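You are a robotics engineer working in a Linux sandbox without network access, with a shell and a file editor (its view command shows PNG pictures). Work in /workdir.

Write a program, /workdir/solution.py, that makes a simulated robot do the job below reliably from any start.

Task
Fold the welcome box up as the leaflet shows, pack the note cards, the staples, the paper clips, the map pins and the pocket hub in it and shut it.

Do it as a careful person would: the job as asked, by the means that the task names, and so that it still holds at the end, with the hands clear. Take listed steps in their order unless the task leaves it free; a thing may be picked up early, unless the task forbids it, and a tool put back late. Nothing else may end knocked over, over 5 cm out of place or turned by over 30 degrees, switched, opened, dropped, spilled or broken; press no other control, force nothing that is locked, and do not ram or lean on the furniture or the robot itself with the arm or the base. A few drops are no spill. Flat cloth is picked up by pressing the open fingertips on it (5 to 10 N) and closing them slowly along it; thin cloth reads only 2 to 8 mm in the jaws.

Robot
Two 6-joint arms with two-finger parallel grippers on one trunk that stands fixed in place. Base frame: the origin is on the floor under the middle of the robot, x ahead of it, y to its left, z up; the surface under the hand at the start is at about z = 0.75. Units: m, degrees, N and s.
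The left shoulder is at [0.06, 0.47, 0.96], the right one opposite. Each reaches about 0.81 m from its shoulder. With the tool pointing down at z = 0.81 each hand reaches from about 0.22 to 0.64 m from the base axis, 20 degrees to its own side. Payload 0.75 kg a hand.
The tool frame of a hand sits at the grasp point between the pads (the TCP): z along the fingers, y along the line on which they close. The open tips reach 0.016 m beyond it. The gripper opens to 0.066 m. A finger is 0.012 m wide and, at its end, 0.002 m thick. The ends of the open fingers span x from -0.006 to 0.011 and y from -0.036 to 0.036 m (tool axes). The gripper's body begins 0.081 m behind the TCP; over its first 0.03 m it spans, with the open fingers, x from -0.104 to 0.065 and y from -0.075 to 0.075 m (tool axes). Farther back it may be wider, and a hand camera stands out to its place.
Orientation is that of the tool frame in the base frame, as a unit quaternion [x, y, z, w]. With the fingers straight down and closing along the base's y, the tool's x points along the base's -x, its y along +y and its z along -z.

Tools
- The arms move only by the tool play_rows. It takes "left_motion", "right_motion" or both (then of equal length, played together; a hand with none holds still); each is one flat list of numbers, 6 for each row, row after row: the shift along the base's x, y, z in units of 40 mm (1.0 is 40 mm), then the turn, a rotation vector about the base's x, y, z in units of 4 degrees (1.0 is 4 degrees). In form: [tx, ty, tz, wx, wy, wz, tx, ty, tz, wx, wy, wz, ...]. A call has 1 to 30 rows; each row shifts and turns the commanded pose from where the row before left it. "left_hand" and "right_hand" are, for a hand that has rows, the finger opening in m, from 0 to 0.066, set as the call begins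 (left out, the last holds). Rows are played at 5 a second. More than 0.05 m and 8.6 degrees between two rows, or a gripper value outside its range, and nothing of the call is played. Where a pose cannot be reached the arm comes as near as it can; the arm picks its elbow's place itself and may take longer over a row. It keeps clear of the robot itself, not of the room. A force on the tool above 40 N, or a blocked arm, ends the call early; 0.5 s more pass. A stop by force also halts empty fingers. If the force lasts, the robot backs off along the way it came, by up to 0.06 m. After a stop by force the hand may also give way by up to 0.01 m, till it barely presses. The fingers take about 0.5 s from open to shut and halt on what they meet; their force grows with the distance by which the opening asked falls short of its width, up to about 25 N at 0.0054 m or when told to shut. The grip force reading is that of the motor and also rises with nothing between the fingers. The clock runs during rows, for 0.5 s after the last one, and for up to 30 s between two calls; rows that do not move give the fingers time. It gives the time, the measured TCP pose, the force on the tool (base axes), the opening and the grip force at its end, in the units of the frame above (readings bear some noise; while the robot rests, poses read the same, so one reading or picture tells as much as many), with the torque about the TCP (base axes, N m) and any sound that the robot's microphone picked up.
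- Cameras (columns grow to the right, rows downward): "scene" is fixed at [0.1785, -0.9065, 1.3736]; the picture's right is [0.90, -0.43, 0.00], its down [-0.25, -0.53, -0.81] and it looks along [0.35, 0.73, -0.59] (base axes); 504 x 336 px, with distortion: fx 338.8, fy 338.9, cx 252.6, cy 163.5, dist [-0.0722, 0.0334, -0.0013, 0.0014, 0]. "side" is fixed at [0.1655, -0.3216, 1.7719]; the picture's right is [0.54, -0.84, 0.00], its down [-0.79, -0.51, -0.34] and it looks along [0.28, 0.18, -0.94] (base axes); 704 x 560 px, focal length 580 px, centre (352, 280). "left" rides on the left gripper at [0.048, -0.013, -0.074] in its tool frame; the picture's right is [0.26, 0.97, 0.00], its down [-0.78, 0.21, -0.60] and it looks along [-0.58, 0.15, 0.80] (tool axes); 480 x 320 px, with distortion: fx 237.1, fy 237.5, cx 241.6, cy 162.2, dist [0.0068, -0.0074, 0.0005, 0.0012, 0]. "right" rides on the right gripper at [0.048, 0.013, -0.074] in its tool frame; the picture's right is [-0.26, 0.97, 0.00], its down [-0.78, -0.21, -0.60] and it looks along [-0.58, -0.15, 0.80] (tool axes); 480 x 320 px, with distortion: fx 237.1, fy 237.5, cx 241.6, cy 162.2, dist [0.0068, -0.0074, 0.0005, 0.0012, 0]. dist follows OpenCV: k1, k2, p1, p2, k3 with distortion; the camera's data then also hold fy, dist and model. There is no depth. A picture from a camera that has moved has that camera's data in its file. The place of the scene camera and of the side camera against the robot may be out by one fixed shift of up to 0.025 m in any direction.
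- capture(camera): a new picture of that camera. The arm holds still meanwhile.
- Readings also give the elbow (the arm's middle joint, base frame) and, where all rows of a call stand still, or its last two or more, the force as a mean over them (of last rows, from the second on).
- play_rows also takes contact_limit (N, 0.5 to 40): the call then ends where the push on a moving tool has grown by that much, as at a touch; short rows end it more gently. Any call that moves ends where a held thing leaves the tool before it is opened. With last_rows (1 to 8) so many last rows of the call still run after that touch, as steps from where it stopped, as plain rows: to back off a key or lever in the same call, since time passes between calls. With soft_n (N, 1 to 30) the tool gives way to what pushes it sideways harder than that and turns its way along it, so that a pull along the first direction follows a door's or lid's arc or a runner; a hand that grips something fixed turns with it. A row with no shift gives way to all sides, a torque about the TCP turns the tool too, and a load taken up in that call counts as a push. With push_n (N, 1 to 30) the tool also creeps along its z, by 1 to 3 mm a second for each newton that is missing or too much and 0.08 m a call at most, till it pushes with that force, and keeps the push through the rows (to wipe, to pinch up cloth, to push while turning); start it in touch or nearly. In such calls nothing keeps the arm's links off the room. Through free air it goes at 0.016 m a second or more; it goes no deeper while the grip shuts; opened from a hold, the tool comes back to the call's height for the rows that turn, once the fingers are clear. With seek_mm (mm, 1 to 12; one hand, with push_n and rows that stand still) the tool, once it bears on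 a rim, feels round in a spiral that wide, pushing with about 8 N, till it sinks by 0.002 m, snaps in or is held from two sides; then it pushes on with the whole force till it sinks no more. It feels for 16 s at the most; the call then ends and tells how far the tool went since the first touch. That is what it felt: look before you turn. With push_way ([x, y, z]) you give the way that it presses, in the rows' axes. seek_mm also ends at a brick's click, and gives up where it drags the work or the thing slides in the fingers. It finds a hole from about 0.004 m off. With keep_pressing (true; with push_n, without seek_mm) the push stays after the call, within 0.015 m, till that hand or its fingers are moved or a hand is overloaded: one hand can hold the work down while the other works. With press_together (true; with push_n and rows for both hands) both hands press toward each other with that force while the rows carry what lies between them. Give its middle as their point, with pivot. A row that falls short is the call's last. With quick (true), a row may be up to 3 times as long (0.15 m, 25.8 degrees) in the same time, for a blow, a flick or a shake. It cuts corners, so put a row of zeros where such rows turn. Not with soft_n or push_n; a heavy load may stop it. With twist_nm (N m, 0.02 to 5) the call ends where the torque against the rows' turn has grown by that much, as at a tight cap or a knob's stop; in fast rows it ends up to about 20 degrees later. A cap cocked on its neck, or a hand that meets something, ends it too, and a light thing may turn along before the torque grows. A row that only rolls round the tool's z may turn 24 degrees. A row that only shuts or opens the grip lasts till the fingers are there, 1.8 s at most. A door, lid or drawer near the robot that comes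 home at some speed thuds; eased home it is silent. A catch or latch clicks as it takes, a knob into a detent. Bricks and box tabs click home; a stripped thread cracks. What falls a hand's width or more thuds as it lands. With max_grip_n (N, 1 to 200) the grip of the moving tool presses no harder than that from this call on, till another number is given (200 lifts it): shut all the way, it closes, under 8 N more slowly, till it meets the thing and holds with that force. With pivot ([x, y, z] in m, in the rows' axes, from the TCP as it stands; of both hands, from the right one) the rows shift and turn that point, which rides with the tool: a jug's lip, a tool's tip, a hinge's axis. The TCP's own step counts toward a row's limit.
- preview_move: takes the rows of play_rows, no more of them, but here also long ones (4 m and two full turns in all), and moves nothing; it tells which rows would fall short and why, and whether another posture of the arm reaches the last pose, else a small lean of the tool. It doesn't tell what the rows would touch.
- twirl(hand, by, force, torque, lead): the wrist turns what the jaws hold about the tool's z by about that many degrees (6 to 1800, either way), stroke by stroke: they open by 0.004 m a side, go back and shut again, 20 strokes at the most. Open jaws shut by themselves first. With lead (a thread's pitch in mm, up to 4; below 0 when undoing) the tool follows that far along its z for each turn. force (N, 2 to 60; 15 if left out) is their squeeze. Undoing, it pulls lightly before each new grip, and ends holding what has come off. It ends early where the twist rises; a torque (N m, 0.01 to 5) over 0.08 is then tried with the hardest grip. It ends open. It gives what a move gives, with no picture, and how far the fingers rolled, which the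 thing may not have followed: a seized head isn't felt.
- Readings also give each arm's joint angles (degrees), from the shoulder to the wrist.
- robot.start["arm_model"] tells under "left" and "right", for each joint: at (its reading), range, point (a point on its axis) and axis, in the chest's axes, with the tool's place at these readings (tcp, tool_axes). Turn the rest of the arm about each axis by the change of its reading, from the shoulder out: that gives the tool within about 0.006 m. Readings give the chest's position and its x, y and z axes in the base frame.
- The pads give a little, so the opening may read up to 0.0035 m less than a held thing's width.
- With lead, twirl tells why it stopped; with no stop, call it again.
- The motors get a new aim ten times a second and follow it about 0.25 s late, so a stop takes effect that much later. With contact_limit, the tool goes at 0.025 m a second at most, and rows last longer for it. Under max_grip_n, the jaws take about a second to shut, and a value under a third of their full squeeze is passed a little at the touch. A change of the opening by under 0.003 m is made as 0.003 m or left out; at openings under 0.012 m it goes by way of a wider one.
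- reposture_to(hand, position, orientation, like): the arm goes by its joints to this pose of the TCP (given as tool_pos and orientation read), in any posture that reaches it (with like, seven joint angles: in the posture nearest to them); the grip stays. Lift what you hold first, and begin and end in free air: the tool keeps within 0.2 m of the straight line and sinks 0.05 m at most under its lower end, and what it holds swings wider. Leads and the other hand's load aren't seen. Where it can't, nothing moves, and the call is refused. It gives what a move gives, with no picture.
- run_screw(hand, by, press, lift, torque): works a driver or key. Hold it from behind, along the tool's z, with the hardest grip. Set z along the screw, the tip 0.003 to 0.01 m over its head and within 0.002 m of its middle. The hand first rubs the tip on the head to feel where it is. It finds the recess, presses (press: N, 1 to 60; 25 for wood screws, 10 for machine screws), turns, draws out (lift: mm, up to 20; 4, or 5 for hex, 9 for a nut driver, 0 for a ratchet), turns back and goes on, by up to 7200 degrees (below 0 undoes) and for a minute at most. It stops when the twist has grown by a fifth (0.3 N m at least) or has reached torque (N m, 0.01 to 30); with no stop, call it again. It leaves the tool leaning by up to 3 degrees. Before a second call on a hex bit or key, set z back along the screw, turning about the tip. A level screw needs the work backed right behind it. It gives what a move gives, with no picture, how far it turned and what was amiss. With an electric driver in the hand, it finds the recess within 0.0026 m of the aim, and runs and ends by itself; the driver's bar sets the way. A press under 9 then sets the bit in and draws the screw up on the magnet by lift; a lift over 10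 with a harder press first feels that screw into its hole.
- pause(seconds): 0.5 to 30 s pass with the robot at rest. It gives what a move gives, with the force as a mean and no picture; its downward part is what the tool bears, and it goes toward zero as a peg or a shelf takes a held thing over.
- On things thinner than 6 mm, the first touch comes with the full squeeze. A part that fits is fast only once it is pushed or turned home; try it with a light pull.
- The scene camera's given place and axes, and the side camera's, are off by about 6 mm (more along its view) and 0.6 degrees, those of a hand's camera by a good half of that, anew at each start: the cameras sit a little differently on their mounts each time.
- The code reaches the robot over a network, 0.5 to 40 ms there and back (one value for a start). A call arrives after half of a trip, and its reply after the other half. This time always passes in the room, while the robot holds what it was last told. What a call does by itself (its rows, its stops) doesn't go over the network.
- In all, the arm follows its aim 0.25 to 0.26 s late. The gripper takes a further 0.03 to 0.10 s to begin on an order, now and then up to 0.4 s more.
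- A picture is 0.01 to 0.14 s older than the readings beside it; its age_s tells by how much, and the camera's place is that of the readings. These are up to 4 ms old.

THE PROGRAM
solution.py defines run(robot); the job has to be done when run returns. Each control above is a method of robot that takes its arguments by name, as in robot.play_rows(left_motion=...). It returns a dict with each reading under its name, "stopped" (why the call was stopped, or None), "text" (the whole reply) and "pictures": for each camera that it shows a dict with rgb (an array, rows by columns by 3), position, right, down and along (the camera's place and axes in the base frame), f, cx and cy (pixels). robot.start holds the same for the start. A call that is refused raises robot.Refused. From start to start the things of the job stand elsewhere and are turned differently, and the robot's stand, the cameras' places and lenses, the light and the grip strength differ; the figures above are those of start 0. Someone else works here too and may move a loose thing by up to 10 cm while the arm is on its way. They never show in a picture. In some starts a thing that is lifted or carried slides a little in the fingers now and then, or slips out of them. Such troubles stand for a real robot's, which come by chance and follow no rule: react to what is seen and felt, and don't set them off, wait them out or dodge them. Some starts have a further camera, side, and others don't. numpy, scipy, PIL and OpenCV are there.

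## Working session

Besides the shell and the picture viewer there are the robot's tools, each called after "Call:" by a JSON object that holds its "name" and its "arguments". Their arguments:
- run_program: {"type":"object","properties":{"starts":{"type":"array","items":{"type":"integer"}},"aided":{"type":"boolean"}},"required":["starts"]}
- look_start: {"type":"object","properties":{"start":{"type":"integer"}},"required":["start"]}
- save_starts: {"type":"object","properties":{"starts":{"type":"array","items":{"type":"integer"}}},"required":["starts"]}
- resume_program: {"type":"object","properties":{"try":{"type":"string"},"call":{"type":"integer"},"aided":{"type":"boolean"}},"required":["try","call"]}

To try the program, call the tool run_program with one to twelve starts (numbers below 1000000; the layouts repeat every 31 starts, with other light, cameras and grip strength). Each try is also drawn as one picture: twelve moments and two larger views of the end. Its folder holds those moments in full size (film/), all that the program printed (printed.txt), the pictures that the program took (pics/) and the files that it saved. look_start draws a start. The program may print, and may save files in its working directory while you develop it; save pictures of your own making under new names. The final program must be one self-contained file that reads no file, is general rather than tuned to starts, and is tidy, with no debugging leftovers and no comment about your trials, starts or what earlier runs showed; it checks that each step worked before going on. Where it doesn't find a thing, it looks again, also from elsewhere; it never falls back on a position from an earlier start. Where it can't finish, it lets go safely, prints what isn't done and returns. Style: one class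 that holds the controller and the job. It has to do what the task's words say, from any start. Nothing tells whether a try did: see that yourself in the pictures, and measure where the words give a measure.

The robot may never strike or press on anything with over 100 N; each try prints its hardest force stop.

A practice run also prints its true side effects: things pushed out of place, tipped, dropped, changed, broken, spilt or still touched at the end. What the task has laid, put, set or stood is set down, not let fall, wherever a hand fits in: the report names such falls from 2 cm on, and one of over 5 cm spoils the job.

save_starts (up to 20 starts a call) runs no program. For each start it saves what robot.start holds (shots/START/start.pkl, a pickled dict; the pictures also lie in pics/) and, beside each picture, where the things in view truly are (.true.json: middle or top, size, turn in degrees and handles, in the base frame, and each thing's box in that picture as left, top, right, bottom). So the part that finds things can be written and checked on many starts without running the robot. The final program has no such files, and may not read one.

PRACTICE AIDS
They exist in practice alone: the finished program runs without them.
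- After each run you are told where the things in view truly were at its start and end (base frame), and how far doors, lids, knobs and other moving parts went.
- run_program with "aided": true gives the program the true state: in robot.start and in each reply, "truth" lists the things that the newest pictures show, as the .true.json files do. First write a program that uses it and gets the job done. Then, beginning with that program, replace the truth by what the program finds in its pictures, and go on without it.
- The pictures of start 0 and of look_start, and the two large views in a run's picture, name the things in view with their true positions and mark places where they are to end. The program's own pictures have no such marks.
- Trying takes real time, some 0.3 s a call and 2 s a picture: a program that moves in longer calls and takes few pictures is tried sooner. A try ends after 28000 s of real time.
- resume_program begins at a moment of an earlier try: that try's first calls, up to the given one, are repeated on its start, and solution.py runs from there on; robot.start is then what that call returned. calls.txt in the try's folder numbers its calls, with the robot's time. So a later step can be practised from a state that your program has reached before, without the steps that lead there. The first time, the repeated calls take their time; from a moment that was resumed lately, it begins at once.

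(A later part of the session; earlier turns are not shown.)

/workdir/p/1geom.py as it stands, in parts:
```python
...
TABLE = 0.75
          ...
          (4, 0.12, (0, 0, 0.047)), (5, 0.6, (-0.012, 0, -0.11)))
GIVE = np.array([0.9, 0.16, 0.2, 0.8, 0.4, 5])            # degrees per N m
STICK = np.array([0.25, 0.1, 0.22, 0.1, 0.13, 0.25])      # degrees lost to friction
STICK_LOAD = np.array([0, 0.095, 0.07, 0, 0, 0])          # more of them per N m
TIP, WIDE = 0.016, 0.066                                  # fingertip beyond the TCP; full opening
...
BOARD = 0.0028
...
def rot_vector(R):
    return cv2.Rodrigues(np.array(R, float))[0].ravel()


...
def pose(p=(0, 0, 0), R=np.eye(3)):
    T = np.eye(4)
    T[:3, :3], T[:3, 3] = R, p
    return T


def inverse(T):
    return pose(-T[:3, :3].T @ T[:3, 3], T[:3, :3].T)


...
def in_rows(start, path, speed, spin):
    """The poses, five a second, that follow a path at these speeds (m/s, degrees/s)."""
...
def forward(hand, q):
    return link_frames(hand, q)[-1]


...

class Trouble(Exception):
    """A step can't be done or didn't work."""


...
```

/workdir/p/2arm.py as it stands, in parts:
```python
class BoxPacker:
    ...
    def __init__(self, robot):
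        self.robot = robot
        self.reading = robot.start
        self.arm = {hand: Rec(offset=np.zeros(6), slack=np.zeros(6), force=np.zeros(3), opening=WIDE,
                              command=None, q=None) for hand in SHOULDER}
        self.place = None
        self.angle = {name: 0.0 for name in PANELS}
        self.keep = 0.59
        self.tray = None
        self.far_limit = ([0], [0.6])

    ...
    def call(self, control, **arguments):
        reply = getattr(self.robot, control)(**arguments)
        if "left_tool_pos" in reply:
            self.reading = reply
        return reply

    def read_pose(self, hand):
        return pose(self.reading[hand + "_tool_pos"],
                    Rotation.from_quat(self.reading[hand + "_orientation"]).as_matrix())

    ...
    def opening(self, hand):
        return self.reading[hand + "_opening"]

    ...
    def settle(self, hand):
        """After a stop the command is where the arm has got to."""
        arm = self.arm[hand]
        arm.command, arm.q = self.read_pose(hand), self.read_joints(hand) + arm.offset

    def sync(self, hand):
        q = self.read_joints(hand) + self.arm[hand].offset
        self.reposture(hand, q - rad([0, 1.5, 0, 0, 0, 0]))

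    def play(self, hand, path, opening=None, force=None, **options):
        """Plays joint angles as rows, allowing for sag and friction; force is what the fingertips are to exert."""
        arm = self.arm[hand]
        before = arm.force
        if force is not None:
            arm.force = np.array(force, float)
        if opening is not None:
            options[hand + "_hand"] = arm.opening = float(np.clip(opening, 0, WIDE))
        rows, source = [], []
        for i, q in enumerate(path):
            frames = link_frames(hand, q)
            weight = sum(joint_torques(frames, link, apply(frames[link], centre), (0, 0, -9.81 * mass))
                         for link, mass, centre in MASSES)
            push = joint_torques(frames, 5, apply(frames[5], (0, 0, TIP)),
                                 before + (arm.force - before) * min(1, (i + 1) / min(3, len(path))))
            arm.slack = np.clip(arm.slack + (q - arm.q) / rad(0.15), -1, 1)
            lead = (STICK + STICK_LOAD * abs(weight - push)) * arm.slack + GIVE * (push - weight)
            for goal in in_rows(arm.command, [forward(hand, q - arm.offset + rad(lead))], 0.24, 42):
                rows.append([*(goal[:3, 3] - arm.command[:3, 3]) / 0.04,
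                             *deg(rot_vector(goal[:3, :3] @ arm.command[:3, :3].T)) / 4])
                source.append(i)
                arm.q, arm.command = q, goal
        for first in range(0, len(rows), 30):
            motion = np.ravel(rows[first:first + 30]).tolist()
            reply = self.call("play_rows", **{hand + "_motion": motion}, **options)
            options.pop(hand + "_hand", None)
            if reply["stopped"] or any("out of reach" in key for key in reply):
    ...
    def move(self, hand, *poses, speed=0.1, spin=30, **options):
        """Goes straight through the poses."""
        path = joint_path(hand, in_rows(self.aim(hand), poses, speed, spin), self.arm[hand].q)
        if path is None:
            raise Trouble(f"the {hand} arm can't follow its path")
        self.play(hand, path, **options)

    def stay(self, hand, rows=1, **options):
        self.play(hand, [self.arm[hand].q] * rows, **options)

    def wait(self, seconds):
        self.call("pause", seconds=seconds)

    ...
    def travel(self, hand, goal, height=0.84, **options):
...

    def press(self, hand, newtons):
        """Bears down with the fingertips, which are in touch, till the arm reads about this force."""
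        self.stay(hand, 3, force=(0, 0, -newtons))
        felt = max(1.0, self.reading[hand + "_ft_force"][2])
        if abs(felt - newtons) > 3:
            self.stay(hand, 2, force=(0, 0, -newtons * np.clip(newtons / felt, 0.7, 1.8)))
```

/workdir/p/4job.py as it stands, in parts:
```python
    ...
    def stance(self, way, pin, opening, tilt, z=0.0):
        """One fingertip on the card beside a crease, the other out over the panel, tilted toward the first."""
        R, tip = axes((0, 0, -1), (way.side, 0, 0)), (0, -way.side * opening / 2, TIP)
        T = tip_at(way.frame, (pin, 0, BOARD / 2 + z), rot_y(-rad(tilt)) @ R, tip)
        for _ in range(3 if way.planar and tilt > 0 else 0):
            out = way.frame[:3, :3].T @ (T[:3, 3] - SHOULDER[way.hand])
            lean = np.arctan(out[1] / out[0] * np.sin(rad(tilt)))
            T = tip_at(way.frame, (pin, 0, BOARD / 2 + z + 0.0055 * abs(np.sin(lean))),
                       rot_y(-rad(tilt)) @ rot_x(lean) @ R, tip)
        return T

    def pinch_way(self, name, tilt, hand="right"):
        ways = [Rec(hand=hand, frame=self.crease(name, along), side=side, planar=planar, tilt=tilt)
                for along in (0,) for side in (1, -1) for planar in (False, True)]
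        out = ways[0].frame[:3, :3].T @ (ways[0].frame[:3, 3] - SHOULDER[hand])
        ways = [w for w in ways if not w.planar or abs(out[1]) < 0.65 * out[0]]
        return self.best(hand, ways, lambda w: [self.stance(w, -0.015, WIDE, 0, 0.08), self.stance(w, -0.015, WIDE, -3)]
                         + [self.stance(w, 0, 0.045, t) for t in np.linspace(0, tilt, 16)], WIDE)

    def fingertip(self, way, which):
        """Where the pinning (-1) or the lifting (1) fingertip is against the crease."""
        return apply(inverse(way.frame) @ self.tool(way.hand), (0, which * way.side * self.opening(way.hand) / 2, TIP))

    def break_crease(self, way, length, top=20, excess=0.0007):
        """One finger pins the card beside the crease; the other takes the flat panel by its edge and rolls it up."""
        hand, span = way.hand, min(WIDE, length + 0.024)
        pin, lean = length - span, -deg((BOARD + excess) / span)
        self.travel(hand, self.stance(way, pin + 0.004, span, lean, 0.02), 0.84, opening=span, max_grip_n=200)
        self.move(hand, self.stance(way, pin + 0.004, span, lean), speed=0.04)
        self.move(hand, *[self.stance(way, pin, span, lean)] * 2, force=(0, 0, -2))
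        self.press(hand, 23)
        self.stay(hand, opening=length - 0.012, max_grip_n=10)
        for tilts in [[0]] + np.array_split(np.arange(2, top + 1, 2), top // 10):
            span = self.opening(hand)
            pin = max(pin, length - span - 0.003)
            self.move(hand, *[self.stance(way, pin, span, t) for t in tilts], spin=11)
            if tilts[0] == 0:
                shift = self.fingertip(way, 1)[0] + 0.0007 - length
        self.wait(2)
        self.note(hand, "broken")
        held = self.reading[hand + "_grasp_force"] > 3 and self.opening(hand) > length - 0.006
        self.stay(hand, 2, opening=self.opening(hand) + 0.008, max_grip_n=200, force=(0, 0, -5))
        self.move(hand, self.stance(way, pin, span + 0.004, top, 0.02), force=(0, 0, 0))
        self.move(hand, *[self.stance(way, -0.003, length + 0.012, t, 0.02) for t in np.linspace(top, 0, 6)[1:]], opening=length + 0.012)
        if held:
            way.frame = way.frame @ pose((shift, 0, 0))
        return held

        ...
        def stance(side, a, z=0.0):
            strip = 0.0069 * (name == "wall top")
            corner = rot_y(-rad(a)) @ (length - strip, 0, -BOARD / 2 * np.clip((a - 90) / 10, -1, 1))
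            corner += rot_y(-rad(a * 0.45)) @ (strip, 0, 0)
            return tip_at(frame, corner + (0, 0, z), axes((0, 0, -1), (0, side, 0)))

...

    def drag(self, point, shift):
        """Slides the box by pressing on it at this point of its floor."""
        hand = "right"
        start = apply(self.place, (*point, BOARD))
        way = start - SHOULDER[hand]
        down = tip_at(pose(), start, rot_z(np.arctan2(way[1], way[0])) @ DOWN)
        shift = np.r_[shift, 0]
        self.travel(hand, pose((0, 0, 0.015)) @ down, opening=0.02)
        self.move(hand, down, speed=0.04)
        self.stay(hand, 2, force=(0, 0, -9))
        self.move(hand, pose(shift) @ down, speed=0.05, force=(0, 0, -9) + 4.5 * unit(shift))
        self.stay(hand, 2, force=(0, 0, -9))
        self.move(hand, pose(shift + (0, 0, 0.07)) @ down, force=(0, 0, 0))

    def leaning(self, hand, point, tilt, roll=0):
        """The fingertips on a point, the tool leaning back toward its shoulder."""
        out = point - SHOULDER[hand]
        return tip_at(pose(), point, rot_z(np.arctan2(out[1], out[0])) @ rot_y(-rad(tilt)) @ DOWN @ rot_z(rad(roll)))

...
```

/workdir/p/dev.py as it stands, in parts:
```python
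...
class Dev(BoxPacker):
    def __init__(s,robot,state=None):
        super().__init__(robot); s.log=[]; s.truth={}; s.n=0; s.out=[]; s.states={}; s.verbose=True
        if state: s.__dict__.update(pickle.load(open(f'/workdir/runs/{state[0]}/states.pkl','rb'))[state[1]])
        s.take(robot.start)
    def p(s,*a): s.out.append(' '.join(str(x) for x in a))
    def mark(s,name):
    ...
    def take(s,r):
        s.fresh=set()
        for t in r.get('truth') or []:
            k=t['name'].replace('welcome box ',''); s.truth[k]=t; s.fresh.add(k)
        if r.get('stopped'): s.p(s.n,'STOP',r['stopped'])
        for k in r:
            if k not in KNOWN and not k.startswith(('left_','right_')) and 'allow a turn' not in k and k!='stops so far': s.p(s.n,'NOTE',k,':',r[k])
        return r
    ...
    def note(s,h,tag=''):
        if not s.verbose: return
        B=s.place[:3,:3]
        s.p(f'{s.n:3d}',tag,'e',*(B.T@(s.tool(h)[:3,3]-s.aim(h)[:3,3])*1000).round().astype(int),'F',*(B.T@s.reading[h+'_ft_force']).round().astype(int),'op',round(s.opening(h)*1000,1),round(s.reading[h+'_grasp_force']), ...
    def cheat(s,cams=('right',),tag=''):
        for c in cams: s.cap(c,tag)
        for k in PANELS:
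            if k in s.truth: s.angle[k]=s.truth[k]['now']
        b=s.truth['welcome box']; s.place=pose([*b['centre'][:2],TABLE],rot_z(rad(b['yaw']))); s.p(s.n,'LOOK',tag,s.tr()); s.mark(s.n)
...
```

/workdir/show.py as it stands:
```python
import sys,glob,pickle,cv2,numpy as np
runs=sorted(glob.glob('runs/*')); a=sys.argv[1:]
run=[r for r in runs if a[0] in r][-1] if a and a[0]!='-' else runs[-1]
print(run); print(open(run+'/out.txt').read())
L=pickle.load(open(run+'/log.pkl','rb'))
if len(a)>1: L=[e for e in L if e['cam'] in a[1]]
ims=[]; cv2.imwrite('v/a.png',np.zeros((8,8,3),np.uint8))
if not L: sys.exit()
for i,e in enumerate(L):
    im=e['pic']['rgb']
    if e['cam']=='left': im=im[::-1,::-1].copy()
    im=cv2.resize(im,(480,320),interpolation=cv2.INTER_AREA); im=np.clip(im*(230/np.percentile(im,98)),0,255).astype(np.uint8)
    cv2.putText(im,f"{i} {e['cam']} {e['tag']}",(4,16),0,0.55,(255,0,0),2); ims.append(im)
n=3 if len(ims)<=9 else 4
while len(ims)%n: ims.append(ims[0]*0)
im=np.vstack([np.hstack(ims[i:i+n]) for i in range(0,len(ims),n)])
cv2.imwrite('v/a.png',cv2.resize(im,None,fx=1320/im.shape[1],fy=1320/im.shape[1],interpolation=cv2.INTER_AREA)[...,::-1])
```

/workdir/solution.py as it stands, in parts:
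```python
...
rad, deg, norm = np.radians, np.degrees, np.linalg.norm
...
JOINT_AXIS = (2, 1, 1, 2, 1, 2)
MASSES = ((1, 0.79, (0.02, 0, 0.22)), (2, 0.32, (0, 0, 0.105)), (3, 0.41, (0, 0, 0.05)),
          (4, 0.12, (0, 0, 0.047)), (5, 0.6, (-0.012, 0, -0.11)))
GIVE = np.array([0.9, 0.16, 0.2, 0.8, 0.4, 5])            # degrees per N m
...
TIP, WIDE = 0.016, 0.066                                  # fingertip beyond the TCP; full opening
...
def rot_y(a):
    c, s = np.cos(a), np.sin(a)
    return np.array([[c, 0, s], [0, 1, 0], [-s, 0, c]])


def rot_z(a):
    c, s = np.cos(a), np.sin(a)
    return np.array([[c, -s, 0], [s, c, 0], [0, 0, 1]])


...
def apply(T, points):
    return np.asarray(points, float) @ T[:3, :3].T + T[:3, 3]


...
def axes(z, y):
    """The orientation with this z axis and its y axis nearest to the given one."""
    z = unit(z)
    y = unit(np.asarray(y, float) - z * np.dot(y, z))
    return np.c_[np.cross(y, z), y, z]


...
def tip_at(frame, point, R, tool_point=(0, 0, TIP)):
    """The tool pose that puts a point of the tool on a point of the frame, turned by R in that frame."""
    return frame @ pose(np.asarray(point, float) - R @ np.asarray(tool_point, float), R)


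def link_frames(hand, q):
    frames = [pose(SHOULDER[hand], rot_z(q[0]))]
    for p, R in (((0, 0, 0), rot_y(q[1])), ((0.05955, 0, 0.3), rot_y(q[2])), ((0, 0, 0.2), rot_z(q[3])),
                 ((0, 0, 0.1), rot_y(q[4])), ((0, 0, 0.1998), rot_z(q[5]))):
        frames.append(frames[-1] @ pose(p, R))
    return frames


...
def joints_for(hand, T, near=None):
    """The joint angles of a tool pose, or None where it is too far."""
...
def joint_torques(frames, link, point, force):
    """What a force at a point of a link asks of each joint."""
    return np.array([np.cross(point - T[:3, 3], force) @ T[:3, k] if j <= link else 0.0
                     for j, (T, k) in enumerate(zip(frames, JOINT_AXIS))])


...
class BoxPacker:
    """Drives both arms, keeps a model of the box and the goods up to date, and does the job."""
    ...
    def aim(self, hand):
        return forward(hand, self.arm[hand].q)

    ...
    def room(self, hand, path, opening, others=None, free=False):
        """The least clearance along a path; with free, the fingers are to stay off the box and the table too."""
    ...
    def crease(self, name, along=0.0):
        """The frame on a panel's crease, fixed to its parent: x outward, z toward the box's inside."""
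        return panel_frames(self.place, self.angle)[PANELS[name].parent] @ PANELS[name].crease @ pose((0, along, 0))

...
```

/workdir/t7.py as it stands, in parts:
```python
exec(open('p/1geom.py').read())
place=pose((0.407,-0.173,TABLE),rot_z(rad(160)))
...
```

```bash
cd /workdir
cat > /tmp/a.py <<'E'
import sys; sys.path.insert(0,'/workdir')
from solution import *
st=pickle.load(open('runs/050_start29/states.pkl','rb'))[242]
d=BoxPacker.__new__(BoxPacker); d.__dict__.update(st)
hand='left'; W=0.05
for al in (0.078,-0.078):
  frame=d.crease('wall top',al); print(frame[:3,3], d.aim('right')[:3,3])
  def st(o,x,z,lean=52):
    return tip_at(frame,(x,0,z),rot_z(rad(o[1]))@rot_y(rad(lean))@axes((0,0,-1),(o[0],0,0)),(0,o[0]*W/2,TIP))
  def arc(o,a):
    r=np.interp(a,(50,100),(.044,.036)); return st(o,r*np.cos(rad(a)),r*np.sin(rad(a)),np.interp(a,(60,150),(52,45)))
  for o in [(s,y) for s in (1,-1) for y in (0,20,-20)]:
    qs=[joints_for(hand,arc(o,a)) for a in (0,60,130)]
    print(o,[None if q is None else (deg(q).round().astype(int).tolist(),round(1000*d.room(hand,[q],W,others=[])),round(1000*d.room(hand,[q],W))) for q in qs])
E
python3 /tmp/a.py
```

```text
[ 0.314  -0.1361  0.7514] [ 0.399  -0.1688  0.7677]
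(1, 0) [([-56, 51, 82, -84, 31, 20], 16, 16), ([-58, 49, 76, -73, 31, 7], 53, 23), ([-62, 58, 57, -48, 34, -22], 45, -17)]
(1, 20) [([-62, 47, 89, 57, -13, -137], 16, 16), ([-63, 45, 84, -93, 10, 11], 37, 23), ([-66, 54, 65, -26, 17, -59], 34, -16)]
(1, -20) [([-52, 58, 66, -66, 51, 16], 16, 16), ([-54, 57, 60, -61, 53, 7], 53, 12), ([-58, 68, 35, -47, 58, -13], 41, -13)]
(-1, 0) [([-56, 51, 82, -84, 31, -160], 7, 7), ([-58, 49, 76, -73, 31, -173], 7, 7), ([-62, 58, 57, -48, 34, 158], 7, -17)]
(-1, 20) [([-62, 47, 89, 57, -13, 43], -27, -27), ([-63, 45, 84, -93, 10, -169], -13, -13), ([-66, 54, 65, -26, 17, 121], -16, -16)]
(-1, -20) [([-52, 58, 66, -66, 51, -164], 16, 16), ([-54, 57, 60, -61, 53, -173], 36, 16), ([-58, 68, 35, -47, 58, 167], 27, -13)]
[ 0.4691 -0.1524  0.7514] [ 0.399  -0.1688  0.7677]
(1, 0) [None, None, None]
(1, 20) [([-49, 66, 49, -54, 27, -22], 16, 16), ([-50, 66, 40, -41, 31, -36], 53, 5), None]
(1, -20) [None, None, None]
(-1, 0) [None, None, None]
(-1, 20) [([-49, 66, 49, -54, 27, 158], 16, 16), ([-50, 66, 40, -41, 31, 144], 53, 5), None]
(-1, -20) [None, None, None]
```

```bash
cd /workdir && cat > p/x.py <<'E'
STATE=('048_start29',238)
def job(d):
    L=[]
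    def raw(hand,qc,tag):
        arm=d.arm[hand]; rows=[]
        for goal in in_rows(arm.command,[forward(hand,qc)],0.04,15)+[forward(hand,qc)]*2:
            rows+=[*(goal[:3, 3] - arm.command[:3, 3]) / 0.04,*deg(rot_vector(goal[:3, :3] @ arm.command[:3, :3].T)) / 4]; arm.command=goal
        r=d.call('play_rows',**{hand+'_motion':[float(x) for x in rows]})
        if r['stopped']: d.settle(hand); return
        L.append(dict(hand=hand,tag=tag,qc=qc,qm=joints_for(hand,d.read_pose(hand),qc),F=r[hand+'_ft_force'],M=r[hand+'_moment']))
    def test(hand,T):
        d.travel(hand,pose((0,0,.05))@T,.85,opening=0.02); d.sync(hand); d.move(hand,pose((0,0,.05))@T)
        q0=joints_for(hand,d.arm[hand].command,d.arm[hand].q)
        for j in range(5):
            for s in (1,2,1.5,1,0.5,-1,-2,-1.5,-1,-.5,0): raw(hand,q0+rad(s)*np.eye(6)[j],('free',j))
        d.move(hand,T,speed=.03)
        q0=joints_for(hand,d.arm[hand].command,d.arm[hand].q); e=np.array([0,1,.55,0,0,0])
        for s in (.5,1,1.5,2,2.5,2,1.5,1,.5,1,2): raw(hand,q0+rad(s)*e,('press',1))
        q0=q0+rad(2)*e
        for j,k in ((0,2),(2,.6),(3,1.),(4,1.5)):
            for s in (.5,1,0,-.5,-1,0): raw(hand,q0+rad(s*k)*np.eye(6)[j],('press',j))
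        d.move(hand,T,pose((0,0,.1))@T)
    try:
        test('right',d.leaning('right',np.array([.4,-.27,TABLE+BOARD]),0))
        test('left',d.leaning('left',np.array([.33,-.05,TABLE+.002]),20))
    finally: pickle.dump(L,open('servo.pkl','wb'))
E
./mk
```

```text
(no output)
```

Call:
{"name": "resume_program", "arguments": {"try": "048_start29", "call": 238, "aided": true}}

```text
start 29: the program ran to its end; ended at 754 s after 190 calls; force stops 0; side effects: none; picture: runs/051_start29/film.png
truly, at the start (base frame, m): welcome box middle [0.407, -0.18, 0.751], turned 160.0 degrees; note cards middle [0.367, 0.118, 0.763], turned 119.0 degrees; welcome box inside top [0.406, -0.181, 0.753], turned 160.0 degrees; staples middle [0.456, 0.13, 0.762], turned -156.0 degrees; paper clips middle [0.426, 0.189, 0.764], turned -151.0 degrees; map pins middle [0.545, 0.169, 0.764], turned -158.0 degrees; pocket hub middle [0.514, 0.229, 0.762], turned -152.0 degrees; welcome box right front ear middle [0.326, -0.036, 0.751], turned to -0.0 degrees (shut 90.0, open 0.0); welcome box right side middle [0.289, -0.137, 0.751], turned to 0.0 degrees (shut 90.0, open 0.0); welcome box right back ear middle [0.253, -0.235, 0.751], turned to 0.0 degrees (shut 90.0, open 0.0); welcome box front wall middle [0.443, -0.08, 0.751], turned to -0.0 degrees (shut 90.0, open 0.0); goods tray middle [0.455, 0.161, 0.754], turned 116.0 degrees; welcome box wall top middle [0.452, -0.055, 0.751], turned to -0.0 degrees (shut 90.0, open 0.0); welcome box inner wall middle [0.462, -0.029, 0.751], turned to -0.0 degrees (shut 90.0, open 0.0); welcome box back wall middle [0.37, -0.279, 0.751], turned to -0.0 degrees (shut 90.0, open 0.0); welcome box right lid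 wing middle [0.226, -0.337, 0.751], turned to 0.0 degrees (shut 90.0, open 0.0)
truly, at the end (base frame, m): welcome box middle [0.376, -0.273, 0.752], turned 174.0 degrees; note cards middle [0.367, 0.118, 0.763], turned 119.0 degrees; welcome box inside top [0.376, -0.275, 0.753], turned 174.0 degrees; staples middle [0.456, 0.13, 0.762], turned -156.0 degrees; paper clips middle [0.426, 0.189, 0.764], turned -151.0 degrees; map pins middle [0.545, 0.169, 0.764], turned -158.0 degrees; pocket hub middle [0.514, 0.229, 0.762], turned -152.0 degrees; welcome box left side middle [0.479, -0.285, 0.776], turned to 85.7 degrees (shut 90.0, open 0.0); welcome box left front ear middle [0.459, -0.203, 0.778], turned to 88.3 degrees (shut 90.0, open 0.0); welcome box left back ear middle [0.444, -0.36, 0.777], turned to 88.1 degrees (shut 90.0, open 0.0); welcome box inner wall middle [0.394, -0.115, 0.756], turned to -1.3 degrees (shut 90.0, open 0.0); welcome box right front ear middle [0.31, -0.182, 0.779], turned to 78.6 degrees (shut 90.0, open 0.0); welcome box front wall middle [0.388, -0.168, 0.752], turned to 0.0 degrees (shut 90.0, open 0.0); welcome box right side middle [0.272, -0.262, 0.775], turned to 82.0 degrees (shut 90.0, open 0.0); welcome box right back ear middle [0.29, -0.343, 0.779], turned to 88.7 degrees (shut 90.0, open 0.0); welcome box back wall middle [0.365, -0.378, 0.751], turned to -0.0 degrees (shut 90.0, open 0.0)
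truly, parts that move: welcome box right front ear turns from 90 (shut) to 0 (open) degrees: -0 at the start, -0 to 78.6 on the way, 78.6 at the end; welcome box right side turns from 90 (shut) to 0 (open) degrees: 0 at the start, 0 to 82 on the way, 82 at the end; welcome box right back ear turns from 90 (shut) to 0 (open) degrees: 0 at the start, 0 to 88.8 on the way, 88.7 at the end; welcome box front wall turns from 90 (shut) to 0 (open) degrees: -0 at the start, -0 to -0 on the way, 0 at the end; welcome box wall top turns from 90 (shut) to 0 (open) degrees: -0 at the start, -0 to 8.7 on the way, 8.7 at the end; welcome box inner wall turns from 90 (shut) to 0 (open) degrees: -0 at the start, -1.3 to -0 on the way, -1.3 at the end; welcome box back wall turns from 90 (shut) to 0 (open) degrees: -0 at the start, -0 to -0 on the way, -0 at the end; welcome box right lid wing turns from 90 (shut) to 0 (open) degrees: 0 at the start, 0 to 0 on the way, 0 at the end
```

```bash
cd /workdir && python3 show.py; cat > t8.py <<'E'
import sys,glob; sys.path.insert(0,'/workdir')
from solution import *
L=pickle.load(open(sorted(glob.glob('runs/*/servo.pkl'))[-1],'rb'))
for e in L:
    fr=link_frames(e['hand'],e['qm'])
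    e['w']=sum(joint_torques(fr,l,apply(fr[l],c),(0,0,-9.81*m)) for l,m,c in MASSES)
    e['t']=-(joint_torques(fr,5,fr[5][:3,3],e['F'])+np.array([np.dot(e['M'],T[:3,k]) for T,k in zip(fr,JOINT_AXIS)]))
    e['d']=deg(e['qc']-e['qm'])
for h in ('right','left'):
  for j in range(5):
    for kind in ('free','press'):
        S=[e for e in L if e['hand']==h and e['tag']==(kind,j)]
        if not S: continue
        D=np.array([e['d'][j] for e in S]); T=np.array([e['t'][j] for e in S])
        a,b=np.polyfit(D,T,1)
        print(h,j,kind,'w %.2f give %.3f zero %.2f'%(S[0]['w'][j],1/a,-b/a),'d',D.round(2),'t',T.round(1))
E
python3 t8.py
```

```text
runs/051_start29
real 184 calls 428

right 0 free w 0.00 give -15.632 zero -0.64 d [ 0.16  0.24 -0.21 -0.35 -0.28 -0.35 -0.32  0.18  0.27  0.25  0.3 ] t [ 0.  -0.4 -0.1 -0.2  0.2 -0.1  0.1  0.2  0.2  0.1 -0.4]
right 0 press w 0.00 give 1.085 zero 0.09 d [ 1.16  2.08  0.17 -0.83 -1.79  0.17] t [ 1.1  1.5  0.5 -0.4 -2.2 -0.1]
right 1 free w 5.89 give 1.654 zero -0.53 d [-0.41 -0.34 -0.9  -1.42 -1.78 -1.76 -1.59 -1.06 -0.57 -0.32 -0.23] t [-0.2  0.  -0.1 -0.6 -0.6 -0.5 -1.1 -0.4  0.1  0.4  0.2]
right 1 press w 6.08 give 0.288 zero -1.14 d [0.34 0.85 1.35 1.84 2.33 1.83 1.29 0.79 0.31 0.8  1.82] t [ 5.6  6.7  8.6  9.6 11.8 10.9  8.7  7.1  4.4  6.7 10.6]
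right 2 free w 2.66 give 0.458 zero -0.42 d [-0.18 -0.07 -0.54 -1.06 -0.75 -0.82 -0.85 -0.3  -0.23 -0.3   0.01] t [ 0.4  0.4  0.2 -0.8 -1.4 -1.4 -1.   0.2  0.7  0.7  1. ]
right 2 press w 2.34 give 0.266 zero -0.58 d [1.06 1.36 0.78 0.55 0.38 0.98] t [6.7 7.2 5.3 4.3 3.5 5.1]
right 3 free w -0.01 give 4.057 zero 0.00 d [ 0.21  0.25 -0.06 -0.27 -0.29 -0.06 -0.15  0.13  0.23  0.25  0.42] t [ 0.   0.1  0.1 -0.  -0.1 -0.  -0.1  0.   0.1 -0.   0.1]
right 3 press w -0.00 give 1.937 zero 0.06 d [ 0.51  0.63 -0.33 -0.49 -0.65  0.39] t [ 0.3  0.5 -0.1 -0.3 -0.4 -0.2]
right 4 free w 0.07 give 0.884 zero 0.01 d [ 0.06  0.34 -0.16 -0.14 -0.01  0.09 -0.05 -0.07 -0.15  0.1   0.08] t [ 0.1  0.5 -0.1 -0.  -0.1  0.1 -0.1 -0.1 -0.2 -0.1 -0.1]
right 4 press w 0.07 give 1.039 zero -0.08 d [ 0.7   1.   -0.5  -1.08 -1.68 -0.18] t [ 0.7  1.1 -0.5 -1.  -1.5 -0.1]
left 0 free w 0.00 give -3.865 zero -0.22 d [ 0.19  0.17 -0.25 -0.23 -0.13 -0.15 -0.17  0.32  0.33  0.22  0.18] t [-0.1  0.1  0.   0.2 -0.3  0.5 -0.5 -0.1 -0.7  0.5 -0.3]
left 0 press w 0.00 give 0.859 zero 0.12 d [ 1.02  2.02  0.02 -0.97 -1.91  0.04] t [ 0.5  2.2  0.6 -0.9 -2.8 -0.1]
left 1 free w 8.12 give 1.504 zero -1.15 d [-0.3  -0.37 -0.95 -1.47 -1.94 -2.23 -2.1  -1.59 -1.06 -0.59 -0.39] t [ 0.8  0.1  0.5 -0.2 -0.4 -1.  -0.8 -0.3  0.8  0.5 -0.2]
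left 1 press w 8.22 give 0.265 zero -1.39 d [0.32 0.79 1.31 1.83 2.27 1.81 1.25 0.71 0.2  0.75 1.72] t [ 6.7  8.3  9.2 13.  13.4 12.3 10.5  6.8  6.5  8.1 11.7]
left 2 free w 3.29 give 0.344 zero -0.64 d [-0.5  -0.14 -0.67 -1.17 -1.05 -1.14 -1.17 -0.65 -0.39 -0.68 -0.46] t [ 1.1  0.8 -0.6 -1.6 -1.5 -1.6 -1.4 -1.2  0.9  1.4  0.9]
left 2 press w 3.15 give 0.289 zero -0.82 d [0.85 0.96 0.35 0.41 0.11 0.59] t [5.  6.7 3.7 4.3 3.3 5.4]
left 3 free w -0.01 give 5.533 zero -0.28 d [ 0.04  0.08 -0.   -0.5  -0.27 -0.16 -0.18  0.19  0.06 -0.21  0.19] t [ 0.1 -0.   0.  -0.  -0.   0.2 -0.1  0.2 -0.1  0.1  0.1]
left 3 press w -0.00 give 2.530 zero 0.15 d [ 0.35  0.55 -0.45 -0.56 -0.6   0.11] t [-0.1  0.3 -0.1 -0.3 -0.3  0. ]
left 4 free w 0.25 give 1.144 zero 0.43 d [ 0.02  0.23 -0.01 -0.43 -0.12 -0.08  0.35  0.2  -0.02  0.46 -0.05] t [-0.6  0.   0.1 -0.8 -0.4 -0.4  0.  -0.  -0.6 -0.3 -0.7]
left 4 press w 0.26 give 1.191 zero -0.17 d [ 0.88  1.19 -0.35 -0.86 -1.42  0.11] t [ 0.6  1.5 -0.2 -0.6 -0.9  0.1]
```

```bash
cd /workdir
python3 - <<'E'
import re
s=open('p/1geom.py').read()
s=s.replace("GIVE = np.array([0.9, 0.16, 0.2, 0.8, 0.4, 5])            # degrees per N m\n","GIVE = np.array([1.0, 0.27, 0.27, 2.0, 1.1, 5])           # degrees per N m of a push\nSAG = np.array([0, 0.17, 0.22, 1.0, 0.6, 5])              # degrees per N m of these masses\n")
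open('p/1geom.py','w').write(s)
s=open('p/2arm.py').read()
s=s.replace("slack=np.zeros(6), force","slack=np.zeros(6), lag=np.zeros(6), force")
s=s.replace("""            arm.slack = np.clip(arm.slack + (q - arm.q) / rad(0.15), -1, 1)
            lead = (STICK + STICK_LOAD * abs(weight - push)) * arm.slack + GIVE * (push - weight)
            for goal in in_rows(arm.command, [forward(hand, q - arm.offset + rad(lead))], 0.24, 42):
""","""            arm.slack = np.clip(arm.slack * (arm.force[2] >= 0) + (q - arm.q) / rad(0.15), -1, 1)
            lead = (STICK + STICK_LOAD * abs(weight - 1.4 * push)) * arm.slack + GIVE * push - SAG * weight
            for goal in in_rows(arm.command, [forward(hand, q - arm.offset + arm.lag + rad(lead))], 0.24, 42):
""")
s=s.replace("""            arm.force = np.array(force, float)
""","""            arm.force = np.array(force, float)
        if not arm.force.any():
            arm.lag = np.zeros(6)
""")
i=s.index("    def press(")
s=s[:i]+'''    def press(self, hand, newtons):
        """Bears down with the fingertips, which are in touch; the aim counts from where they really rest."""
        arm = self.arm[hand]
        self.stay(hand, 2, force=(0, 0, -0.5 * newtons))
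        arm.lag = joints_for(hand, self.read_pose(hand), arm.q) + arm.offset - arm.q
        self.stay(hand, 2, force=(0, 0, -newtons))
'''
open('p/2arm.py','w').write(s)
s=open('p/dev.py').read()
s=s.replace("        s.take(robot.start)\n","        for a in s.arm.values(): a.__dict__.setdefault('lag',np.zeros(6))\n        s.take(robot.start)\n")
open('p/dev.py','w').write(s)
E
cat > p/x.py <<'E'
STATE=('036_start29',225)
def job(d):
    hand='right'; length=.054; span=WIDE
    way=d.pinch_way('wall top',55)
    def nt(tag):
        t=d.truth['wall top']['pivot']; c=apply(inverse(way.frame),t)[0]
        d.note(hand,f"{tag} A {(d.fingertip(way,-1)[0]-c)*1000:.1f} {d.fingertip(way,-1)[2]*1000:.1f}")
    pin, lean = length - span, -deg((BOARD + .0007) / span)
    d.travel(hand, d.stance(way, pin + 0.003, span, lean, 0.02), 0.84, opening=span, max_grip_n=200)
    d.move(hand, d.stance(way, pin + 0.003, span, lean), speed=0.04)
    d.move(hand, *[d.stance(way, pin-.002, span, lean)] * 2, force=(0, 0, -2)); nt('in')
    d.press(hand, 22); nt('pressed'); F=d.arm[hand].force
    d.stay(hand, opening=0.04, max_grip_n=10); nt('closed')
    for tilts in [[0]] + np.array_split(np.arange(2, 57, 2), 7):
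        span = d.opening(hand)
        d.move(hand, *[d.stance(way, pin-.002, span, t) for t in tilts], spin=11, force=F-way.frame[:3,0]*np.interp(tilts[-1],(10,40),(0,3))); nt(tilts[-1])
    d.stay(hand); d.wait(5); nt('held')
    d.move(hand, d.stance(way, pin, span+.006, 56), opening=span+.006, max_grip_n=200,force=(0,0,-8))
    d.move(hand, *[d.stance(way, pin, WIDE, t) for t in np.linspace(50,0,8)],opening=WIDE); nt('back')
    d.cheat(('left',))
E
./mk
```

```text
(no output)
```

Call:
{"name": "resume_program", "arguments": {"try": "036_start29", "call": 225, "aided": true}}

```text
start 29: the program ran to its end; ended at 536 s after 19 calls; force stops 0; side effects: kit box front is still touched; picture: runs/052_start29/film.png
truly, at the start (base frame, m): welcome box middle [0.407, -0.18, 0.751], turned 160.0 degrees; note cards middle [0.367, 0.118, 0.763], turned 119.0 degrees; welcome box inside top [0.406, -0.181, 0.753], turned 160.0 degrees; staples middle [0.456, 0.13, 0.762], turned -156.0 degrees; paper clips middle [0.426, 0.189, 0.764], turned -151.0 degrees; map pins middle [0.545, 0.169, 0.764], turned -158.0 degrees; pocket hub middle [0.514, 0.229, 0.762], turned -152.0 degrees; welcome box right front ear middle [0.326, -0.036, 0.751], turned to -0.0 degrees (shut 90.0, open 0.0); welcome box right side middle [0.289, -0.137, 0.751], turned to 0.0 degrees (shut 90.0, open 0.0); welcome box right back ear middle [0.253, -0.235, 0.751], turned to 0.0 degrees (shut 90.0, open 0.0); welcome box front wall middle [0.443, -0.08, 0.751], turned to -0.0 degrees (shut 90.0, open 0.0); goods tray middle [0.455, 0.161, 0.754], turned 116.0 degrees; welcome box wall top middle [0.452, -0.055, 0.751], turned to -0.0 degrees (shut 90.0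, open 0.0); welcome box inner wall middle [0.462, -0.029, 0.751], turned to -0.0 degrees (shut 90.0, open 0.0); welcome box back wall middle [0.37, -0.279, 0.751], turned to -0.0 degrees (shut 90.0, open 0.0); welcome box right lid wing middle [0.226, -0.337, 0.751], turned to 0.0 degrees (shut 90.0, open 0.0)
truly, at the end (base frame, m): welcome box middle [0.379, -0.272, 0.751], turned 175.0 degrees; note cards middle [0.367, 0.118, 0.763], turned 119.0 degrees; welcome box inside top [0.379, -0.273, 0.753], turned 175.0 degrees; staples middle [0.456, 0.13, 0.762], turned -156.0 degrees; paper clips middle [0.426, 0.189, 0.764], turned -151.0 degrees; map pins middle [0.545, 0.169, 0.764], turned -158.0 degrees; pocket hub middle [0.514, 0.229, 0.762], turned -152.0 degrees; welcome box inner wall middle [0.394, -0.116, 0.765], turned to -1.0 degrees (shut 90.0, open 0.0); welcome box wall top middle [0.392, -0.14, 0.753], turned to 27.8 degrees (shut 90.0, open 0.0); welcome box front wall middle [0.389, -0.166, 0.751], turned to -0.0 degrees (shut 90.0, open 0.0); welcome box right front ear middle [0.311, -0.181, 0.779], turned to 78.6 degrees (shut 90.0, open 0.0); welcome box left front ear middle [0.46, -0.2, 0.778], turned to 88.4 degrees (shut 90.0, open 0.0); welcome box left side middle [0.482, -0.282, 0.776], turned to 85.8 degrees (shut 90.0, open 0.0); welcome box right side middle [0.274, -0.262, 0.775], turned to 82.0 degrees (shut 90.0, open 0.0); welcome box left back ear middle [0.447, -0.358, 0.777], turned to 88.1 degrees (shut 90.0, open 0.0); welcome box right back ear middle [0.294, -0.343, 0.779], turned to 88.8 degrees (shut 90.0, open 0.0)
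truly, parts that move: welcome box right front ear turns from 90 (shut) to 0 (open) degrees: -0 at the start, -0 to 78.7 on the way, 78.6 at the end; welcome box right side turns from 90 (shut) to 0 (open) degrees: 0 at the start, 0 to 82 on the way, 82 at the end; welcome box right back ear turns from 90 (shut) to 0 (open) degrees: 0 at the start, 0 to 88.8 on the way, 88.8 at the end; welcome box front wall turns from 90 (shut) to 0 (open) degrees: -0 at the start, -0.1 to 0.2 on the way, -0 at the end; welcome box wall top turns from 90 (shut) to 0 (open) degrees: -0 at the start, -0 to 53.6 on the way, 27.8 at the end; welcome box inner wall turns from 90 (shut) to 0 (open) degrees: -0 at the start, -1 to 14.9 on the way, -1 at the end; welcome box back wall turns from 90 (shut) to 0 (open) degrees: -0 at the start, -0 to -0 on the way, -0 at the end; welcome box right lid wing turns from 90 (shut) to 0 (open) degrees: 0 at the start, 0 to 0 on the way, 0 at the end
```

```bash
cd /workdir && python3 show.py
```

```text
runs/052_start29
228 in A -10.5 1.5 e 1 -4 0 F -3 -5 3 op 66.0 0 box 0.379 -0.269 174 
230 pressed A -9.8 1.1 e 1 -3 0 F -1 -3 25 op 66.0 0 box 0.379 -0.269 174 
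231 closed A -10.3 1.4 e 1 -2 0 F 1 1 23 op 63.2 9 box 0.378 -0.269 174 
232 0 A -10.2 1.2 e 1 -4 0 F -4 -8 18 op 62.9 8 box 0.378 -0.269 174  wt=2 iw=2
233 8 A -10.0 1.6 e 2 -3 0 F -5 -7 18 op 62.6 9 box 0.379 -0.269 174  wt=7 iw=7
234 16 A -10.5 2.0 e 2 -1 0 F -5 -9 18 op 61.5 9 box 0.379 -0.271 175  wt=12 iw=12
235 24 A -10.6 2.2 e 3 0 1 F -3 -6 22 op 60.9 10 box 0.38 -0.272 175  wt=19 iw=15
236 32 A -10.5 2.1 e 2 0 0 F -1 -7 24 op 59.5 8 box 0.38 -0.272 175  wt=29
237 40 A -9.6 2.2 e 2 -1 0 F 1 -5 32 op 57.5 9 box 0.38 -0.272 175  wt=36
238 48 A -9.5 2.3 e 2 -2 0 F 1 -6 34 op 56.1 10 box 0.38 -0.272 175  wt=45
239 56 A -9.8 2.3 e 2 -2 0 F 1 -7 33 op 54.7 9 box 0.38 -0.272 175  wt=53
241 held A -9.8 2.4 e 2 -2 0 F 0 -7 29 op 54.7 10 box 0.38 -0.272 175 
243 back A -8.5 1.5 e 1 0 0 F 1 2 10 op 66.0 0 box 0.379 -0.272 175  wt=28 iw=-1
244 LOOK  box 0.379 -0.272 175 
real 48 calls 244
```

```bash
cd /workdir
cp p/4job.py src/old_job.py
python3 - <<'E'
s=open('p/2arm.py').read()
s=s.replace("""arm.slack = np.clip(arm.slack * (arm.force[2] >= 0) + (q - arm.q) / rad(0.15), -1, 1)
""","""step = (q - arm.q) / rad(0.15)
            arm.slack = np.clip(step, -0.5, 0.5) if arm.force[2] < -4 else np.clip(arm.slack + step, -1, 1)
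""")
open('p/2arm.py','w').write(s)
s=open('p/1geom.py').read()
s=s.replace("class Trouble","""def jaw_gap(length, pin, angle, tilt):
    \"\"\"The opening that holds a panel at an angle, one fingertip resting this far inside its crease.\"\"\"
    a, t = rad(angle), rad(tilt)
    if angle - tilt > 84:                                 # the other one's tip is on the panel's face
        return (BOARD / 2 * (1 + np.cos(a)) + pin * np.sin(a)) / np.sin(a - t)
    return (pin * np.cos(t) + length * np.cos(a - t) + BOARD / 2 * (np.sin(a - t) - np.sin(t))
            - 0.1 * (length * np.sin(a - t) - pin * np.sin(t)))


class Trouble""")
open('p/1geom.py','w').write(s)
s=open('p/4job.py').read()
s=s.replace("(pin, 0, BOARD / 2 + z), rot_y","(pin, 0, z), rot_y").replace("(pin, 0, BOARD / 2 + z + 0.0055","(pin, 0, z + 0.0055")
s=s.replace("        R, tip = axes((0, 0, -1), (way.side","        z += BOARD / 2 + 0.0015 * np.sin(rad(tilt))\n        R, tip = axes((0, 0, -1), (way.side")
i=s.index("    def break_crease("); j=s.index("    def drag(")
s=s[:i]+'''    def stroke(self, way, name, length, goal):
        """One finger pins the card inside the crease; the other takes the panel by its edge and rolls it over."""
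        hand, angle = way.hand, max(0, self.angle[name])
        way.frame, slides = self.crease(name, way.along), angle > 52
        reach = length * np.cos(rad(angle))
        pin = min(way.pin if slides else 0.019, WIDE - reach - 0.002)
        span = min(WIDE, pin + max(0, reach) + 0.007)
        lean = -deg((BOARD + 0.0007) / span) if angle < 5 else 0

        def stance(opening, tilt, z=0.0):
            return self.stance(way, -pin, opening, tilt, z)

        self.travel(hand, stance(span, lean, 0.012 + length * np.sin(rad(angle))), 0.8, opening=span, max_grip_n=200)
        self.move(hand, stance(span, lean, 0.004), speed=0.06)
        self.move(hand, stance(span, lean), speed=0.02)
        self.press(hand, 22)
        asked = 1
        least = jaw_gap(length, pin, goal, way.tilt) - 0.0025
        if not slides:
            asked = max(least, jaw_gap(length, pin, angle, 0) - 0.02)
            self.move(hand, stance(jaw_gap(length, pin, angle, 0), lean), speed=0.007, opening=asked, max_grip_n=10)
        self.note(hand, f"closed pin {pin:.3f}")
        for tilts in np.array_split(np.linspace(0, way.tilt, 21), 4):
            span, grip = self.opening(hand), {}
            if slides:
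                asked = max(least, jaw_gap(length, pin, np.interp(tilts[-1], (0, way.tilt), (angle + 12, goal)), tilts[-1]) - 0.0025)
                grip = dict(opening=asked, max_grip_n=18)
            spans = np.linspace(span, asked + 0.002 if slides else span - 0.002, len(tilts))
            self.move(hand, *map(stance, spans, tilts), force=(0, 0, -21) - way.frame[:3, 0] * tilts[-1] / 20, **grip)
            self.note(hand, f"tilt {tilts[-1]:.0f} asked {asked:.3f}")
        self.wait(7)
        span = min(WIDE, self.opening(hand) + 0.008)
        self.move(hand, *[stance(span, way.tilt)] * 2, opening=span, max_grip_n=200, force=(0, 0, -12))
        self.move(hand, *[stance(WIDE, t) for t in np.linspace(way.tilt, 0, 9)[1:]], opening=WIDE, spin=40)
        self.move(hand, stance(WIDE, 0), stance(WIDE, 0, 0.05), force=(0, 0, 0))

'''+s[j:]
s=s.replace("side=side, planar=planar, tilt=tilt)","side=side, planar=planar, tilt=tilt, along=along, pin=0.035)")
open('p/4job.py','w').write(s)
E
cat > p/x.py <<'E'
STATE=('036_start29',225)
def job(d):
    way=d.pinch_way('wall top',55); way.pin=.02
    for k in range(4):
        d.stroke(way,'wall top',.054,150); d.cheat(('right',))
        if d.angle['wall top']>72: break
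    way=d.pinch_way('front wall',55)
    for k in range(3):
        d.stroke(way,'front wall',.050,86); d.cheat(('right',))
        if d.angle['front wall']>44: break
E
./mk
```

```text
(no output)
```

Call:
{"name": "resume_program", "arguments": {"try": "036_start29", "call": 225, "aided": true}}

```text
start 29: the program ran to its end; ended at 634 s after 76 calls; force stops 0; side effects: none; picture: runs/053_start29/film.png
truly, at the start (base frame, m): welcome box middle [0.407, -0.18, 0.751], turned 160.0 degrees; note cards middle [0.367, 0.118, 0.763], turned 119.0 degrees; welcome box inside top [0.406, -0.181, 0.753], turned 160.0 degrees; staples middle [0.456, 0.13, 0.762], turned -156.0 degrees; paper clips middle [0.426, 0.189, 0.764], turned -151.0 degrees; map pins middle [0.545, 0.169, 0.764], turned -158.0 degrees; pocket hub middle [0.514, 0.229, 0.762], turned -152.0 degrees; welcome box right front ear middle [0.326, -0.036, 0.751], turned to -0.0 degrees (shut 90.0, open 0.0); welcome box right side middle [0.289, -0.137, 0.751], turned to 0.0 degrees (shut 90.0, open 0.0); welcome box right back ear middle [0.253, -0.235, 0.751], turned to 0.0 degrees (shut 90.0, open 0.0); welcome box front wall middle [0.443, -0.08, 0.751], turned to -0.0 degrees (shut 90.0, open 0.0); goods tray middle [0.455, 0.161, 0.754], turned 116.0 degrees; welcome box wall top middle [0.452, -0.055, 0.751], turned to -0.0 degrees (shut 90.0, open 0.0); welcome box inner wall middle [0.462, -0.029, 0.751], turned to -0.0 degrees (shut 90.0, open 0.0); welcome box back wall middle [0.37, -0.279, 0.751], turned to -0.0 degrees (shut 90.0, open 0.0); welcome box right lid wing middle [0.226, -0.337, 0.751], turned to 0.0 degrees (shut 90.0, open 0.0)
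truly, at the end (base frame, m): welcome box middle [0.366, -0.31, 0.752], turned 174.0 degrees; note cards middle [0.367, 0.118, 0.763], turned 119.0 degrees; welcome box inside top [0.366, -0.311, 0.753], turned 174.0 degrees; staples middle [0.456, 0.13, 0.762], turned -156.0 degrees; paper clips middle [0.426, 0.189, 0.764], turned -151.0 degrees; map pins middle [0.545, 0.169, 0.764], turned -158.0 degrees; pocket hub middle [0.514, 0.229, 0.762], turned -152.0 degrees; welcome box inner wall middle [0.376, -0.213, 0.81], turned to 1.1 degrees (shut 90.0, open 0.0); welcome box wall top middle [0.377, -0.197, 0.789], turned to 79.6 degrees (shut 90.0, open 0.0); welcome box front wall middle [0.376, -0.212, 0.769], turned to 45.9 degrees (shut 90.0, open 0.0); welcome box left front ear middle [0.448, -0.238, 0.778], turned to 88.6 degrees (shut 90.0, open 0.0); welcome box right front ear middle [0.298, -0.219, 0.779], turned to 79.1 degrees (shut 90.0, open 0.0); welcome box left side middle [0.469, -0.32, 0.776], turned to 85.7 degrees (shut 90.0, open 0.0); welcome box right side middle [0.262, -0.3, 0.775], turned to 81.7 degrees (shut 90.0, open 0.0); welcome box left back ear middle [0.435, -0.396, 0.777], turned to 87.9 degrees (shut 90.0, open 0.0); welcome box right back ear middle [0.281, -0.381, 0.779], turned to 88.4 degrees (shut 90.0, open 0.0)
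truly, parts that move: welcome box right front ear turns from 90 (shut) to 0 (open) degrees: -0 at the start, -0 to 99.8 on the way, 79.1 at the end; welcome box right side turns from 90 (shut) to 0 (open) degrees: 0 at the start, 0 to 83.7 on the way, 81.7 at the end; welcome box right back ear turns from 90 (shut) to 0 (open) degrees: 0 at the start, 0 to 88.8 on the way, 88.4 at the end; welcome box front wall turns from 90 (shut) to 0 (open) degrees: -0 at the start, -0.1 to 81.8 on the way, 45.9 at the end; welcome box wall top turns from 90 (shut) to 0 (open) degrees: -0 at the start, -0 to 146.5 on the way, 79.6 at the end; welcome box inner wall turns from 90 (shut) to 0 (open) degrees: -0 at the start, -1.1 to 14.9 on the way, 1.1 at the end; welcome box back wall turns from 90 (shut) to 0 (open) degrees: -0 at the start, -0 to -0 on the way, -0 at the end; welcome box right lid wing turns from 90 (shut) to 0 (open) degrees: 0 at the start, 0 to 0 on the way, 0 at the end
```

```bash
cd /workdir && python3 show.py
```

```text
runs/053_start29
231 closed pin 0.010 e 2 0 0 F -2 -5 21 op 63.6 9 box 0.379 -0.268 174 
232 tilt 14 asked 0.044 e 3 2 0 F -5 -8 17 op 62.6 9 box 0.38 -0.27 174  wt=11 iw=10
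233 tilt 28 asked 0.044 e 3 3 0 F -3 -7 21 op 60.9 8 box 0.38 -0.271 175  wt=23 iw=15
234 tilt 41 asked 0.044 e 3 2 -1 F -1 -6 26 op 57.1 8 box 0.38 -0.271 175  wt=37
235 tilt 55 asked 0.044 e 3 1 -1 F -2 -9 26 op 54.7 8 box 0.38 -0.272 175  wt=51
240 LOOK  box 0.377 -0.274 174  wt=26 iw=-1
246 closed pin 0.016 e 0 1 0 F -3 -5 23 op 63.2 9 box 0.377 -0.274 174 
247 tilt 14 asked 0.042 e 0 2 0 F -5 -8 19 op 59.8 8 box 0.377 -0.274 174  wt=40 iw=6
248 tilt 28 asked 0.042 e 0 3 -1 F -5 -6 19 op 53.4 6 box 0.377 -0.274 174  wt=57 iw=11
249 tilt 41 asked 0.042 e 0 6 -4 F -2 -6 24 op 39.8 0 box 0.377 -0.274 174  wt=85
250 tilt 55 asked 0.042 e 0 1 0 F -4 -8 28 op 38.8 0 box 0.377 -0.275 174  wt=97
255 LOOK  box 0.374 -0.276 173  wt=56 iw=1
260 closed pin 0.020 e -1 2 0 F -1 -3 24 op 56.8 0 box 0.374 -0.276 173 
261 tilt 14 asked 0.027 e -1 3 0 F -3 -5 20 op 27.2 0 box 0.374 -0.276 173  wt=89 iw=5
262 tilt 28 asked 0.020 e -1 2 0 F -3 -3 23 op 20.1 2 box 0.374 -0.276 173  wt=115 iw=4
263 tilt 41 asked 0.013 e -1 2 -1 F 0 -6 26 op 12.9 0 box 0.374 -0.276 173  rfe=85 wt=138
264 STOP stopped in row 5 (right hand): the held thing left the tool; the commanded pose is now the measured one
264 NOTE stopped in row 5 (right hand) : the held thing left the tool; the commanded pose is now the measured one
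265 tilt 55 asked 0.008 e 0 0 0 F -2 -12 27 op 9.2 8 box 0.374 -0.277 173  rfe=89 wt=146
270 LOOK  box 0.371 -0.282 172  rfe=79 wt=84 iw=1
276 closed pin 0.014 e -3 -2 1 F -1 -6 7 op 54.1 2 box 0.37 -0.285 172 
277 tilt 14 asked 0.047 e 0 1 -1 F -3 -5 11 op 48.3 4 box 0.369 -0.296 174  fw=15 wt=90
278 tilt 28 asked 0.047 e 0 0 0 F -1 -4 14 op 47.6 3 box 0.369 -0.297 175  fw=28
279 tilt 41 asked 0.047 e 0 0 1 F 2 -4 22 op 47.3 2 box 0.369 -0.297 175  fw=41 wt=93
280 STOP stopped in row 5 (right hand): the held thing left the tool; the commanded pose is now the measured one
280 NOTE stopped in row 5 (right hand) : the held thing left the tool; the commanded pose is now the measured one
281 tilt 55 asked 0.047 e 0 0 0 F 0 -4 23 op 46.6 32 box 0.369 -0.297 175  rfe=92 fw=53 wt=105 iw=-1
286 LOOK  box 0.368 -0.3 174  rfe=79 rs=84 fw=26 wt=84 iw=2
292 closed pin 0.019 e -1 1 0 F -3 -3 9 op 57.8 4 box 0.368 -0.301 174 
293 tilt 14 asked 0.050 e 0 1 -1 F -2 -5 10 op 49.6 0 box 0.368 -0.306 175  rfe=80 rs=82 fw=46
294 tilt 28 asked 0.050 e 1 -1 0 F -1 -5 11 op 49.3 0 box 0.368 -0.307 176  rfe=83 rs=81 fw=59
295 tilt 41 asked 0.050 e 1 -1 1 F 2 -3 20 op 48.6 0 box 0.368 -0.307 176  rfe=87 fw=71 wt=82
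296 tilt 55 asked 0.050 e 1 0 1 F 2 -2 24 op 47.6 0 box 0.368 -0.307 176  rfe=100 fw=82 wt=79
301 LOOK  box 0.366 -0.31 174  rfe=79 fw=46
real 182 calls 301
```

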